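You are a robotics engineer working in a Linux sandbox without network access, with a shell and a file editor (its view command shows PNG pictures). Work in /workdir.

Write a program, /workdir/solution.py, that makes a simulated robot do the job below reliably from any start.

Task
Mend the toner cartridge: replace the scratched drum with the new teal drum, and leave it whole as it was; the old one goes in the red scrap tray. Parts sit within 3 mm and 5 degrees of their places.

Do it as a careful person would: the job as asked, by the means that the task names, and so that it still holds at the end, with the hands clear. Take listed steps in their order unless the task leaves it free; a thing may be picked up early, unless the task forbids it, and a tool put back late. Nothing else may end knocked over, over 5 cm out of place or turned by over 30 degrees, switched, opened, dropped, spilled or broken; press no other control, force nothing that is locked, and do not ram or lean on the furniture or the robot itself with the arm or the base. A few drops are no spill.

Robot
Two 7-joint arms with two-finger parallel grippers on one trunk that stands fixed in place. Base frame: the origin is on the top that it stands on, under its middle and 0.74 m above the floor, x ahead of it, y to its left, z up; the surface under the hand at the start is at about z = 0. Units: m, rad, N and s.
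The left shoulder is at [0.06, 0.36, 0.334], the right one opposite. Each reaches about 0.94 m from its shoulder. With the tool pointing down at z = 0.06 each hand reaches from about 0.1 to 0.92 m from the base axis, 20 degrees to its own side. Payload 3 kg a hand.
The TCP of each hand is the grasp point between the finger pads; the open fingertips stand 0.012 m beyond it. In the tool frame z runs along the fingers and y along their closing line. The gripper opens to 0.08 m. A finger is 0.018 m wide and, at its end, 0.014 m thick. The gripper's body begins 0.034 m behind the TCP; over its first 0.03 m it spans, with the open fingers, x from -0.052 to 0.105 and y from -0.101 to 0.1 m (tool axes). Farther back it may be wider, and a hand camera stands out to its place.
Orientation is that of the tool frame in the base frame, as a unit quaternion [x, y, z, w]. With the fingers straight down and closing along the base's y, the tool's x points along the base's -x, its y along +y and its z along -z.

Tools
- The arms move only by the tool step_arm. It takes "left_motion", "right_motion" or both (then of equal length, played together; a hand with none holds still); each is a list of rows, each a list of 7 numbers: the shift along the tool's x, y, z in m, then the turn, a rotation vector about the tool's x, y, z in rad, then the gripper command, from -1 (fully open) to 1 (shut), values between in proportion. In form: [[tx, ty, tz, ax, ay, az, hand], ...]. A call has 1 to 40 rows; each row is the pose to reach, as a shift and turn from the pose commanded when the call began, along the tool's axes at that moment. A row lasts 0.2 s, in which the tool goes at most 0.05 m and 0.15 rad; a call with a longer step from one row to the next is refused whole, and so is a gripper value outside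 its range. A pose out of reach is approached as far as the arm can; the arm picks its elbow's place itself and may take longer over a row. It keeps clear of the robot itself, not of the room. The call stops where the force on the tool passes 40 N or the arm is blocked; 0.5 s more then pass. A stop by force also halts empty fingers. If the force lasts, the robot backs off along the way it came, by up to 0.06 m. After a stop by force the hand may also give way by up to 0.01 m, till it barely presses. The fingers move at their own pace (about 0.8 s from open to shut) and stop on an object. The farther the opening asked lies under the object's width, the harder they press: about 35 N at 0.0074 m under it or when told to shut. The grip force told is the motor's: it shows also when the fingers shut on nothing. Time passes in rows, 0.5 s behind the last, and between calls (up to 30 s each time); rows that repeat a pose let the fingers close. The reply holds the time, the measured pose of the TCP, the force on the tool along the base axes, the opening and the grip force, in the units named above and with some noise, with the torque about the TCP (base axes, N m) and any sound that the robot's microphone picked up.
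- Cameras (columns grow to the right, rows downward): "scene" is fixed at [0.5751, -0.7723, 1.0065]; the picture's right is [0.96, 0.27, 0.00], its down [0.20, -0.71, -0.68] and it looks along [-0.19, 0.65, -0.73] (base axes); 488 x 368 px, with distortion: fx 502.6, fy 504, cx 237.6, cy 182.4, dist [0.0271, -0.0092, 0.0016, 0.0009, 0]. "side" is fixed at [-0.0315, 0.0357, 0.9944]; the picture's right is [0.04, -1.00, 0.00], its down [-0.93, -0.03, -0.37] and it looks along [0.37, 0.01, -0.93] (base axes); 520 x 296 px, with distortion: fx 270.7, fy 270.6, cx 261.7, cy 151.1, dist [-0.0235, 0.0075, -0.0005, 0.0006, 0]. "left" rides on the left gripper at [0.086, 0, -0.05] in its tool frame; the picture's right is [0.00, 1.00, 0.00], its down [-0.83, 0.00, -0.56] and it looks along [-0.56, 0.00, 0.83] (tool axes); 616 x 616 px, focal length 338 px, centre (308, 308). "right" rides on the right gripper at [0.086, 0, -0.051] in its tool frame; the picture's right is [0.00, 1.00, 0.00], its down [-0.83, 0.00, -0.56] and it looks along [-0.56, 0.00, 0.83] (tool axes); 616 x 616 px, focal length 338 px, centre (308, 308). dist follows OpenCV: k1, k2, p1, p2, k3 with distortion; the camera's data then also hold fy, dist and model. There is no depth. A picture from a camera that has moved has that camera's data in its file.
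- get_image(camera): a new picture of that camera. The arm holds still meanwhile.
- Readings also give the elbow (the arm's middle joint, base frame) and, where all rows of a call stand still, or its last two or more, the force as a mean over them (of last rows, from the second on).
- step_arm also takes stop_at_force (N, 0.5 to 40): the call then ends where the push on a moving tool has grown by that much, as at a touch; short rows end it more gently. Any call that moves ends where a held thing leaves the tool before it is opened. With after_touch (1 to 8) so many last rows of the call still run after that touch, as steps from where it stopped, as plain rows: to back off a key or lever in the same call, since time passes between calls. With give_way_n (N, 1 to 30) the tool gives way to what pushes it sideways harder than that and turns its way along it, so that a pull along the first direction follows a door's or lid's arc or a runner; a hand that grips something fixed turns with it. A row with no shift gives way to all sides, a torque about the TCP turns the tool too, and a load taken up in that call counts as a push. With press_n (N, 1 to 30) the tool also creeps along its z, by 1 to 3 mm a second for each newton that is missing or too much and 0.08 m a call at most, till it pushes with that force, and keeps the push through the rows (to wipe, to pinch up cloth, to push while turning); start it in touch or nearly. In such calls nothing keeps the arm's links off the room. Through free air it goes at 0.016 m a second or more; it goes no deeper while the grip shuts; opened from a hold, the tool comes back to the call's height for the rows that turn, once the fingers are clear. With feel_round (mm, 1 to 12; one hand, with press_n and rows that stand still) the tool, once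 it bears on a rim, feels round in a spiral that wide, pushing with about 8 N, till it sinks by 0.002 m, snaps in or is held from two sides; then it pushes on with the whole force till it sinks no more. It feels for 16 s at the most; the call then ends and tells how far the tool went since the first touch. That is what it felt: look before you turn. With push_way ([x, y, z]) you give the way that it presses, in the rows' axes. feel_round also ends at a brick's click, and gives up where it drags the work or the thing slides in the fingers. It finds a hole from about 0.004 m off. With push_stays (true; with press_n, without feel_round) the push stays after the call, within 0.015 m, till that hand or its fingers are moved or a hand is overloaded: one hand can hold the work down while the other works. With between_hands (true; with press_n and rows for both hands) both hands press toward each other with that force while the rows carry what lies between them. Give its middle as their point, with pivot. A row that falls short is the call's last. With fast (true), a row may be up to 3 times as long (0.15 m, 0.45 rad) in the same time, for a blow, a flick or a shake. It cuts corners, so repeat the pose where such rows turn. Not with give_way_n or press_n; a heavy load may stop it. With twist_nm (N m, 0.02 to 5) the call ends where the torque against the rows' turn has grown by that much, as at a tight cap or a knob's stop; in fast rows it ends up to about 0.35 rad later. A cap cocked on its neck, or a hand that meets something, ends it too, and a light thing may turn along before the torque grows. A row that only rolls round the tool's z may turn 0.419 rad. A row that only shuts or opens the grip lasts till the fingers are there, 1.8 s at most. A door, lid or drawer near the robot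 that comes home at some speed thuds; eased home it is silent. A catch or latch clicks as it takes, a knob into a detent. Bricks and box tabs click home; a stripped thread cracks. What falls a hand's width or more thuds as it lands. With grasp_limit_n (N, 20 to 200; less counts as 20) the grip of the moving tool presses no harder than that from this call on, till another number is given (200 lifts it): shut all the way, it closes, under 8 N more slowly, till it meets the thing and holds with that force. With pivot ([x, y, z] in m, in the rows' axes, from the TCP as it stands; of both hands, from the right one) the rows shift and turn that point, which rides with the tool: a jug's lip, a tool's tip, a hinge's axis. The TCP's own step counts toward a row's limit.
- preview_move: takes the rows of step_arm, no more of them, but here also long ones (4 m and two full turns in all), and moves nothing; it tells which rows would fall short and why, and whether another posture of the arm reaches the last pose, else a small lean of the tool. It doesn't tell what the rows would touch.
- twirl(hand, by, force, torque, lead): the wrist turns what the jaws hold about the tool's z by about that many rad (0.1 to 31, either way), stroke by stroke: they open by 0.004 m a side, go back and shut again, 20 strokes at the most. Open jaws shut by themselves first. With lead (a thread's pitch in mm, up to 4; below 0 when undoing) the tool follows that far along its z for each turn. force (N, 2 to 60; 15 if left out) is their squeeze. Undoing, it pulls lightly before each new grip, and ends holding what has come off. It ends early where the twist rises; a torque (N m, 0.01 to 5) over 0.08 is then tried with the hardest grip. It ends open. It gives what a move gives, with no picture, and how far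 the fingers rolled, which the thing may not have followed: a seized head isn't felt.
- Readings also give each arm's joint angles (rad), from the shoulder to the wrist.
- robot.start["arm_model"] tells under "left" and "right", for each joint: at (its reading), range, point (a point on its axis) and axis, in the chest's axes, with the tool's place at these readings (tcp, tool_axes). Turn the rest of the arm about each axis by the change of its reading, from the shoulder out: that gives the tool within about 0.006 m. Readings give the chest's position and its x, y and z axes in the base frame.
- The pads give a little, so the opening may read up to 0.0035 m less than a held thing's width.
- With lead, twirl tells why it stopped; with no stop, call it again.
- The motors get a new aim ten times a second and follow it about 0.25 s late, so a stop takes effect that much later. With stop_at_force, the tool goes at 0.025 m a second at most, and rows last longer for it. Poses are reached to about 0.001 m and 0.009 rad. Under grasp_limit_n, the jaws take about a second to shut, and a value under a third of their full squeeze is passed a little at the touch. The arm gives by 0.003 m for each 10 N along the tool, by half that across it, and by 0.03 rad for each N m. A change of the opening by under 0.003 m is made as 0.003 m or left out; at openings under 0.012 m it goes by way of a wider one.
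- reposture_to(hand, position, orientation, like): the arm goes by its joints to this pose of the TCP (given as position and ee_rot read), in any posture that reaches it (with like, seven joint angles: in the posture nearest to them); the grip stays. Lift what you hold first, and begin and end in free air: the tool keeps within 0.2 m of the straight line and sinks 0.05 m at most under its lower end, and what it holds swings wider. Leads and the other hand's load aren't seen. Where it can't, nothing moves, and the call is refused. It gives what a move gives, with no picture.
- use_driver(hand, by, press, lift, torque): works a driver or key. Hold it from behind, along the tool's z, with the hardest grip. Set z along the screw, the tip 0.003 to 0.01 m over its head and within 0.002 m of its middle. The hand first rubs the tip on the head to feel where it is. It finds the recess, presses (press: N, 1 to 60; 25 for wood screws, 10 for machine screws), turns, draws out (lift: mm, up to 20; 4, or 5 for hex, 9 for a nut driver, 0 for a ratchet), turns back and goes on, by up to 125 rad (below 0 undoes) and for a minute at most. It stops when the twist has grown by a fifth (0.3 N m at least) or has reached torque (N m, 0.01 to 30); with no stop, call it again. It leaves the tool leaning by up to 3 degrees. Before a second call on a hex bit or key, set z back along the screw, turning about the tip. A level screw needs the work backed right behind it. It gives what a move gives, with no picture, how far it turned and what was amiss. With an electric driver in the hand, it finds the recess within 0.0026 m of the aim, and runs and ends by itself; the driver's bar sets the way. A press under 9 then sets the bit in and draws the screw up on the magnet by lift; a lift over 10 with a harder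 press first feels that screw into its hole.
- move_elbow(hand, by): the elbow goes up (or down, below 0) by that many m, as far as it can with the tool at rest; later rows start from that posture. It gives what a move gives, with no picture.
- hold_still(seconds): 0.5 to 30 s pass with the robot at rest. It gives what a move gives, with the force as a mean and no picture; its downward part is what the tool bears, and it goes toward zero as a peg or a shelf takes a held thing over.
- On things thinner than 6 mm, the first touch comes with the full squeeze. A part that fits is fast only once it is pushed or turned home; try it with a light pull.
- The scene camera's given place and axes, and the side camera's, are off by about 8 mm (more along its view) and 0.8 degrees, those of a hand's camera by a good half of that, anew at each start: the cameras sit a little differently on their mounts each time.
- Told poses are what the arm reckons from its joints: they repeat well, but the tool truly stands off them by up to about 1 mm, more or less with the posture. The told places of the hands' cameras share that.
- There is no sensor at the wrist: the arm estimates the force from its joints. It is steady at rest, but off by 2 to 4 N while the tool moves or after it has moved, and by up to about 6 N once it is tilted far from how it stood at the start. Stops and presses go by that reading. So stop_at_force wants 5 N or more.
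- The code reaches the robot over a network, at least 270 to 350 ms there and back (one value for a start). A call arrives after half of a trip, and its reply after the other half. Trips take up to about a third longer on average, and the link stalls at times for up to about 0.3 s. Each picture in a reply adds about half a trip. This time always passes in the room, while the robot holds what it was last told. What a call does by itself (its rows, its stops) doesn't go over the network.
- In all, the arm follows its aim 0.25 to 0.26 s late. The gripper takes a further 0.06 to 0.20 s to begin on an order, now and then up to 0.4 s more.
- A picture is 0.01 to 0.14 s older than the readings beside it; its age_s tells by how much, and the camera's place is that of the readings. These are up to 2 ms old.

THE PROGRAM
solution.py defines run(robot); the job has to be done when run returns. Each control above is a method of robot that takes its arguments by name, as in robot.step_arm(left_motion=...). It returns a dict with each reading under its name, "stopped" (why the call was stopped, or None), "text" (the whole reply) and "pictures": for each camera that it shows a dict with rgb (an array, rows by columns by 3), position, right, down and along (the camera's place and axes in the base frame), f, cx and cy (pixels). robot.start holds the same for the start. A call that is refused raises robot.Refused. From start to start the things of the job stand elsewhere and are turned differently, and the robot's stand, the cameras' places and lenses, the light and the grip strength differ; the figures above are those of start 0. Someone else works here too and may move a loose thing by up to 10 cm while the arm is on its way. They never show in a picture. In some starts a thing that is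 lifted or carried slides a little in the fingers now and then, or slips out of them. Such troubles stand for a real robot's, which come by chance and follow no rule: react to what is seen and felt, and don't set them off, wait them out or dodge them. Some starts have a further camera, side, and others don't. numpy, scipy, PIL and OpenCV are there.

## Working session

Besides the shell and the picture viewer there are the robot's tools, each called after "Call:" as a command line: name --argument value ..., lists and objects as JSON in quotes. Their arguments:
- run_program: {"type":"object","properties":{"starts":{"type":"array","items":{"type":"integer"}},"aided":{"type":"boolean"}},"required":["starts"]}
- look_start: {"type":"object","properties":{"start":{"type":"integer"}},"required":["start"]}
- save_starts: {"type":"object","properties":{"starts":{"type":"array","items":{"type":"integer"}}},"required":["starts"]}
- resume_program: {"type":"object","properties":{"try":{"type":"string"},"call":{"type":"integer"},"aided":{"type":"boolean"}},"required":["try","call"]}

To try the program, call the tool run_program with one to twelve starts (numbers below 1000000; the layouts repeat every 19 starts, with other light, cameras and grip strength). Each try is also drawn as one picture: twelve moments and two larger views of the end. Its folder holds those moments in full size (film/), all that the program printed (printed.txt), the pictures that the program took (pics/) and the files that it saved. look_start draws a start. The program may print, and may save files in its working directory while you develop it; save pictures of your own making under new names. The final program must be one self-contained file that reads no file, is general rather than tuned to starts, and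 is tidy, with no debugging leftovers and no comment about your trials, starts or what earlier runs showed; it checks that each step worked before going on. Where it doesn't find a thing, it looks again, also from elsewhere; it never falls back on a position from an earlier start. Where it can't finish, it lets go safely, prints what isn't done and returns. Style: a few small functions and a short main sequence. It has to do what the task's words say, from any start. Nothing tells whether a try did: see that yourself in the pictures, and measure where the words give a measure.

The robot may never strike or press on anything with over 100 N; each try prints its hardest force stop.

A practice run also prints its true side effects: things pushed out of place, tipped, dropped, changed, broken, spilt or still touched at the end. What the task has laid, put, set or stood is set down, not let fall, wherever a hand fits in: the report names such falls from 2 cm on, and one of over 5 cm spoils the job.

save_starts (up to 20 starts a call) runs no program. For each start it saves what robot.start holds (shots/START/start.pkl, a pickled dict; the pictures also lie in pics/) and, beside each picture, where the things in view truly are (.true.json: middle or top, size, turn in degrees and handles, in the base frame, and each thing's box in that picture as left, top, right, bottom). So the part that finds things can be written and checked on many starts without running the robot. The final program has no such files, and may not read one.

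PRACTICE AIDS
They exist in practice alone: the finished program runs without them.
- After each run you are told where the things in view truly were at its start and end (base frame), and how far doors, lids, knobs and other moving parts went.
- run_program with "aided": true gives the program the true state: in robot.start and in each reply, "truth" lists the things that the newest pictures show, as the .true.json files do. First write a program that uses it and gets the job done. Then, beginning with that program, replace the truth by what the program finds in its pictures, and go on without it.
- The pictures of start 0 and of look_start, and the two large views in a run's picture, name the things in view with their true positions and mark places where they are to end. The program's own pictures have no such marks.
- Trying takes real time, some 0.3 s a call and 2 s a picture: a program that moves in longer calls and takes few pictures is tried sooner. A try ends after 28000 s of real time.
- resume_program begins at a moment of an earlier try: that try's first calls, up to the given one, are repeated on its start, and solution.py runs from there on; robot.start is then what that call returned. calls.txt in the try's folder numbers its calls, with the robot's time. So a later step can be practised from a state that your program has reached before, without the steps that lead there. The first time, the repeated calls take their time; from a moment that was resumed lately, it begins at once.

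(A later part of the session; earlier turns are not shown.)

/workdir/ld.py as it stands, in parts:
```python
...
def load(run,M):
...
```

View /workdir/runs/064_start431/film.png

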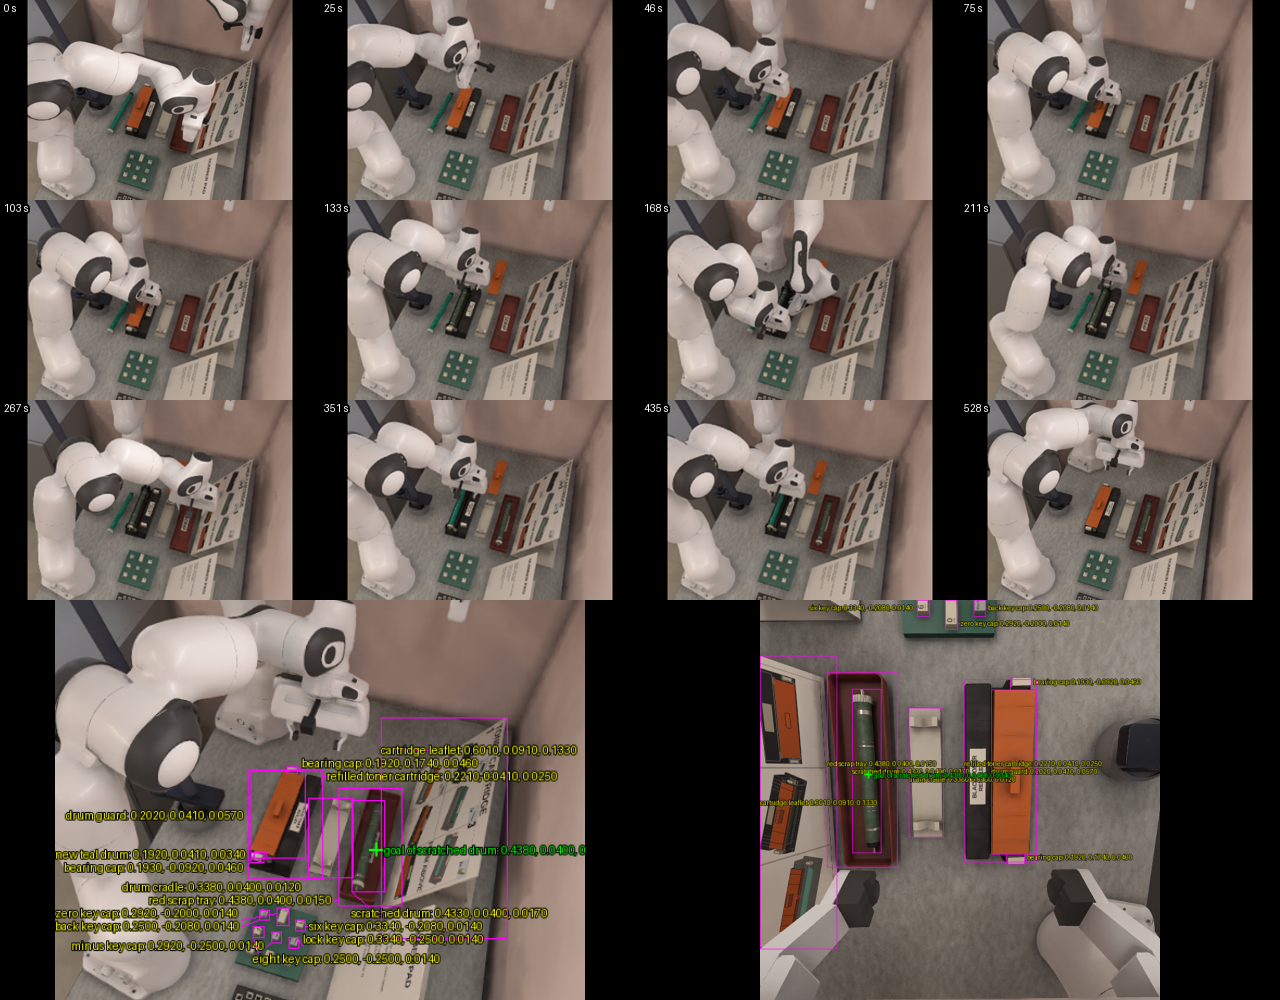

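View /workdir/runs/064_start424/film.png

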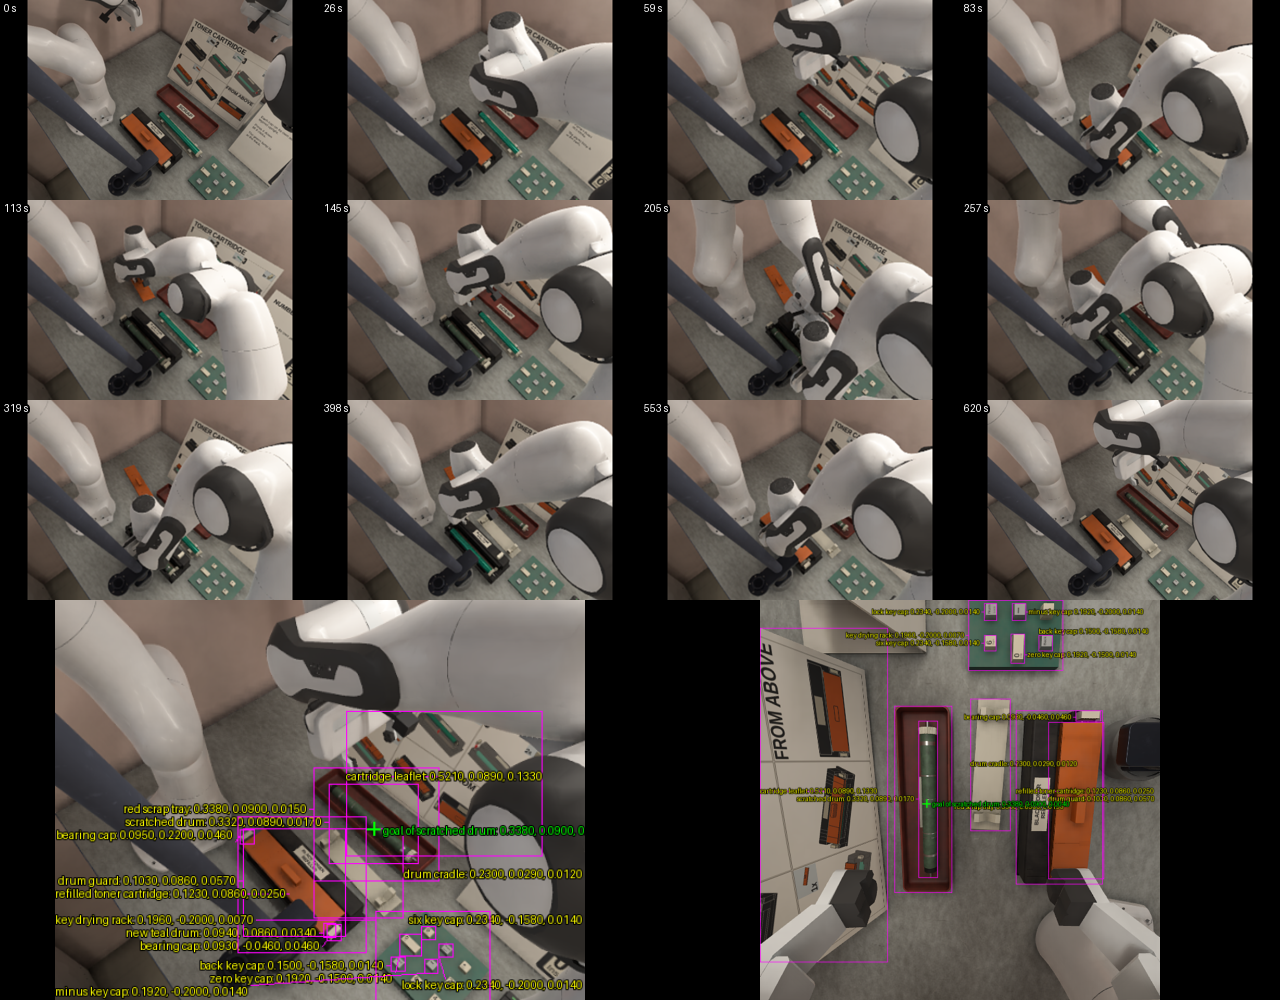

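```bash
cd /workdir && md5sum runs/064_start431/solution.py && for s in 424 425 429 431; do echo "== $s"; cat runs/064_start$s/printed.txt | tail -20; done
```

```text
9242ef0e9e137bd28aa02b8cc7be8f24  runs/064_start431/solution.py
== 424
The cartridge is mended.
== 425
Trying again: the old drum slipped out of the fingers
The cartridge is mended.
== 429
The cartridge is mended.
== 431
Trying again: the new drum slipped out of the fingers
The cartridge is mended.
```

```bash
cd /workdir && ls runs/064_start424/film runs/064_start424/pics | head -60; python3 - <<'E'
from PIL import Image
import glob
fs=sorted(glob.glob('runs/064_start424/film/*'))
print(fs)
ims=[Image.open(f).convert('RGB') for f in fs]
sel=[ims[i] for i in (0,1,2,5,7,11) if i<len(ims)]
w,h=sel[0].size
o=Image.new('RGB',(w*3,h*2))
for i,m in enumerate(sel): o.paste(m.resize((w,h)),((i%3)*w,(i//3)*h))
o.save('/tmp/cradle424.png')
E
```

```text
runs/064_start424/film:
00_0s.png
01_26s.png
02_59s.png
03_83s.png
04_113s.png
05_145s.png
06_205s.png
07_257s.png
08_319s.png
09_398s.png
10_553s.png
11_620s.png

runs/064_start424/pics:
000_left.json
000_left.png
000_right.json
000_right.png
000_scene.json
000_scene.png
000_side.json
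000_side.png
010_right.json
010_right.png
012_right.json
012_right.png
015_right.json
015_right.png
017_right.json
017_right.png
020_right.json
020_right.png
023_right.json
023_right.png
026_right.json
026_right.png
028_right.json
028_right.png
030_right.json
030_right.png
033_right.json
033_right.png
035_right.json
035_right.png
038_right.json
038_right.png
062_right.json
062_right.png
064_right.json
064_right.png
094_right.json
094_right.png
096_right.json
096_right.png
101_right.json
101_right.png
103_right.json
103_right.png
121_right.json
['runs/064_start424/film/00_0s.png', 'runs/064_start424/film/01_26s.png', 'runs/064_start424/film/02_59s.png', 'runs/064_start424/film/03_83s.png', 'runs/064_start424/film/04_113s.png', 'runs/064_start424/film/05_145s.png', 'runs/064_start424/film/06_205s.png', 'runs/064_start424/film/07_257s.png', 'runs/064_start424/film/08_319s.png', 'runs/064_start424/film/09_398s.png', 'runs/064_start424/film/10_553s.png', 'runs/064_start424/film/11_620s.png']
```

Call:
save_starts --starts '[424]'

```text
shots/424: start.pkl, pics/000_scene.true.json, pics/000_right.true.json, pics/000_left.true.json, pics/000_side.true.json
```

View /tmp/cradle424.png

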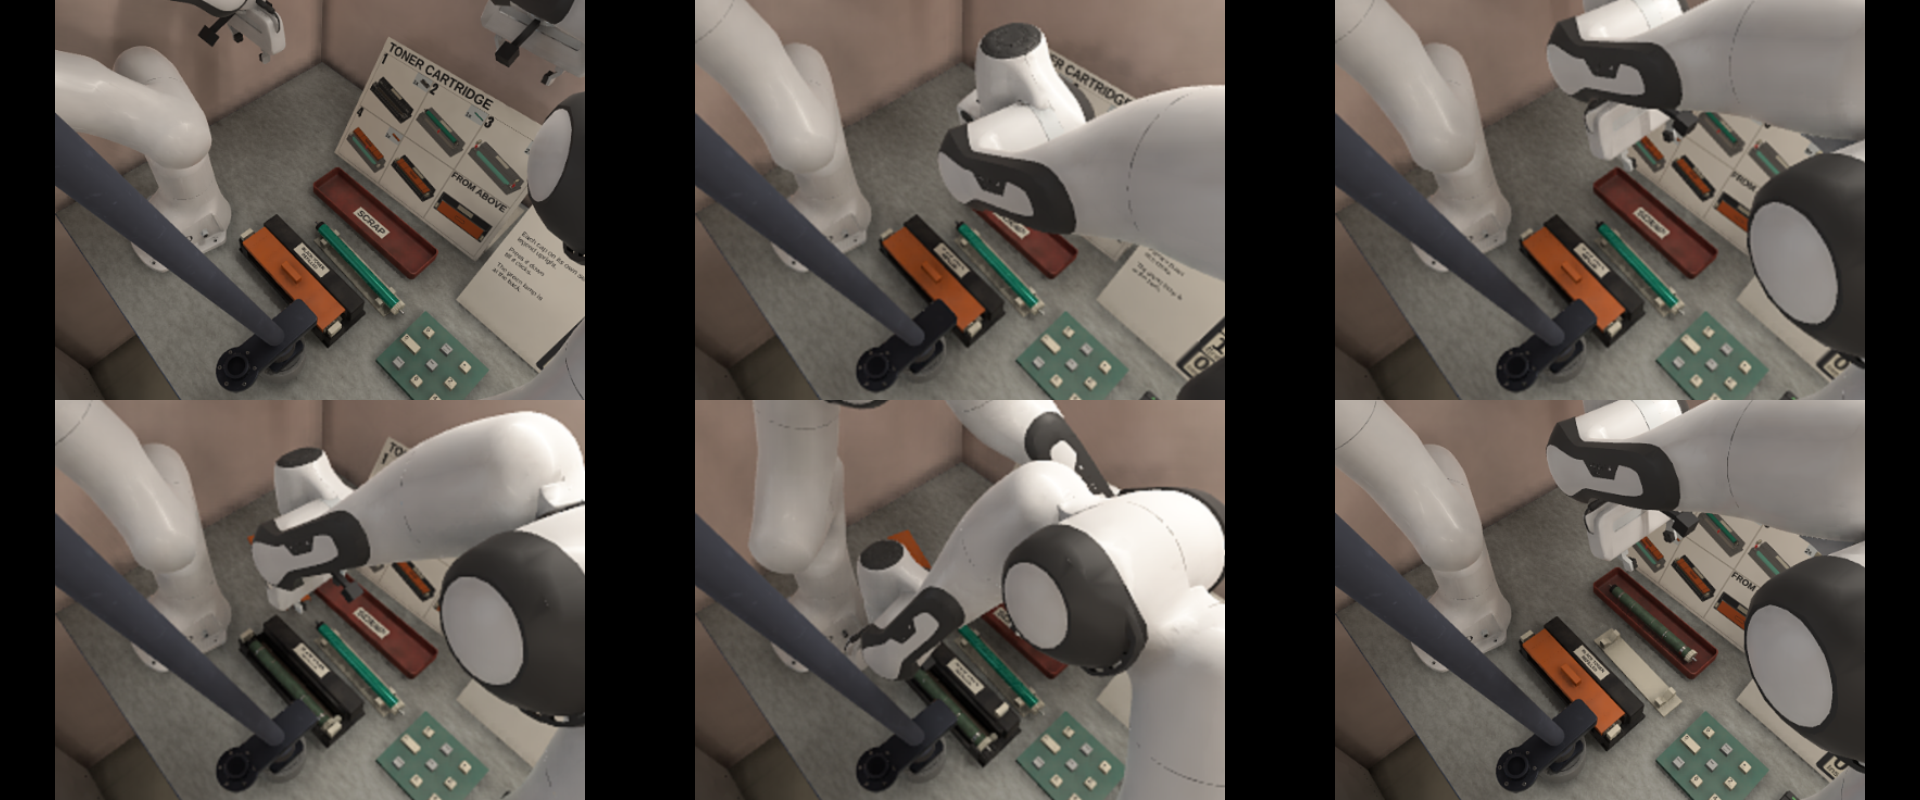

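```bash
cd /workdir && python3 - <<'E'
import json
d=json.load(open('shots/424/pics/000_scene.true.json'))
items=d if isinstance(d,list) else d.get('things',d)
for t in items:
    s=json.dumps(t)
    if any(k in s for k in ('cradle','teal','tray','toner')): print(s[:260])
E
```

```text
{"name": "new teal drum", "centre": [0.23, 0.029, 0.026], "size": [0.268, 0.029, 0.029], "yaw": -93.0, "tilt": 0, "foot_top_z": [0.012, 0.041], "box": [239, 203, 322, 290]}
{"name": "tray", "top": [0.338, 0.09, 0.004], "size": [0.304, 0.078], "yaw": -90.0}
{"name": "red scrap tray", "centre": [0.338, 0.09, 0.015], "size": [0.31, 0.084, 0.03], "yaw": -90.0, "tilt": 0, "foot_top_z": [0.0, 0.03], "box": [238, 154, 353, 258]}
```

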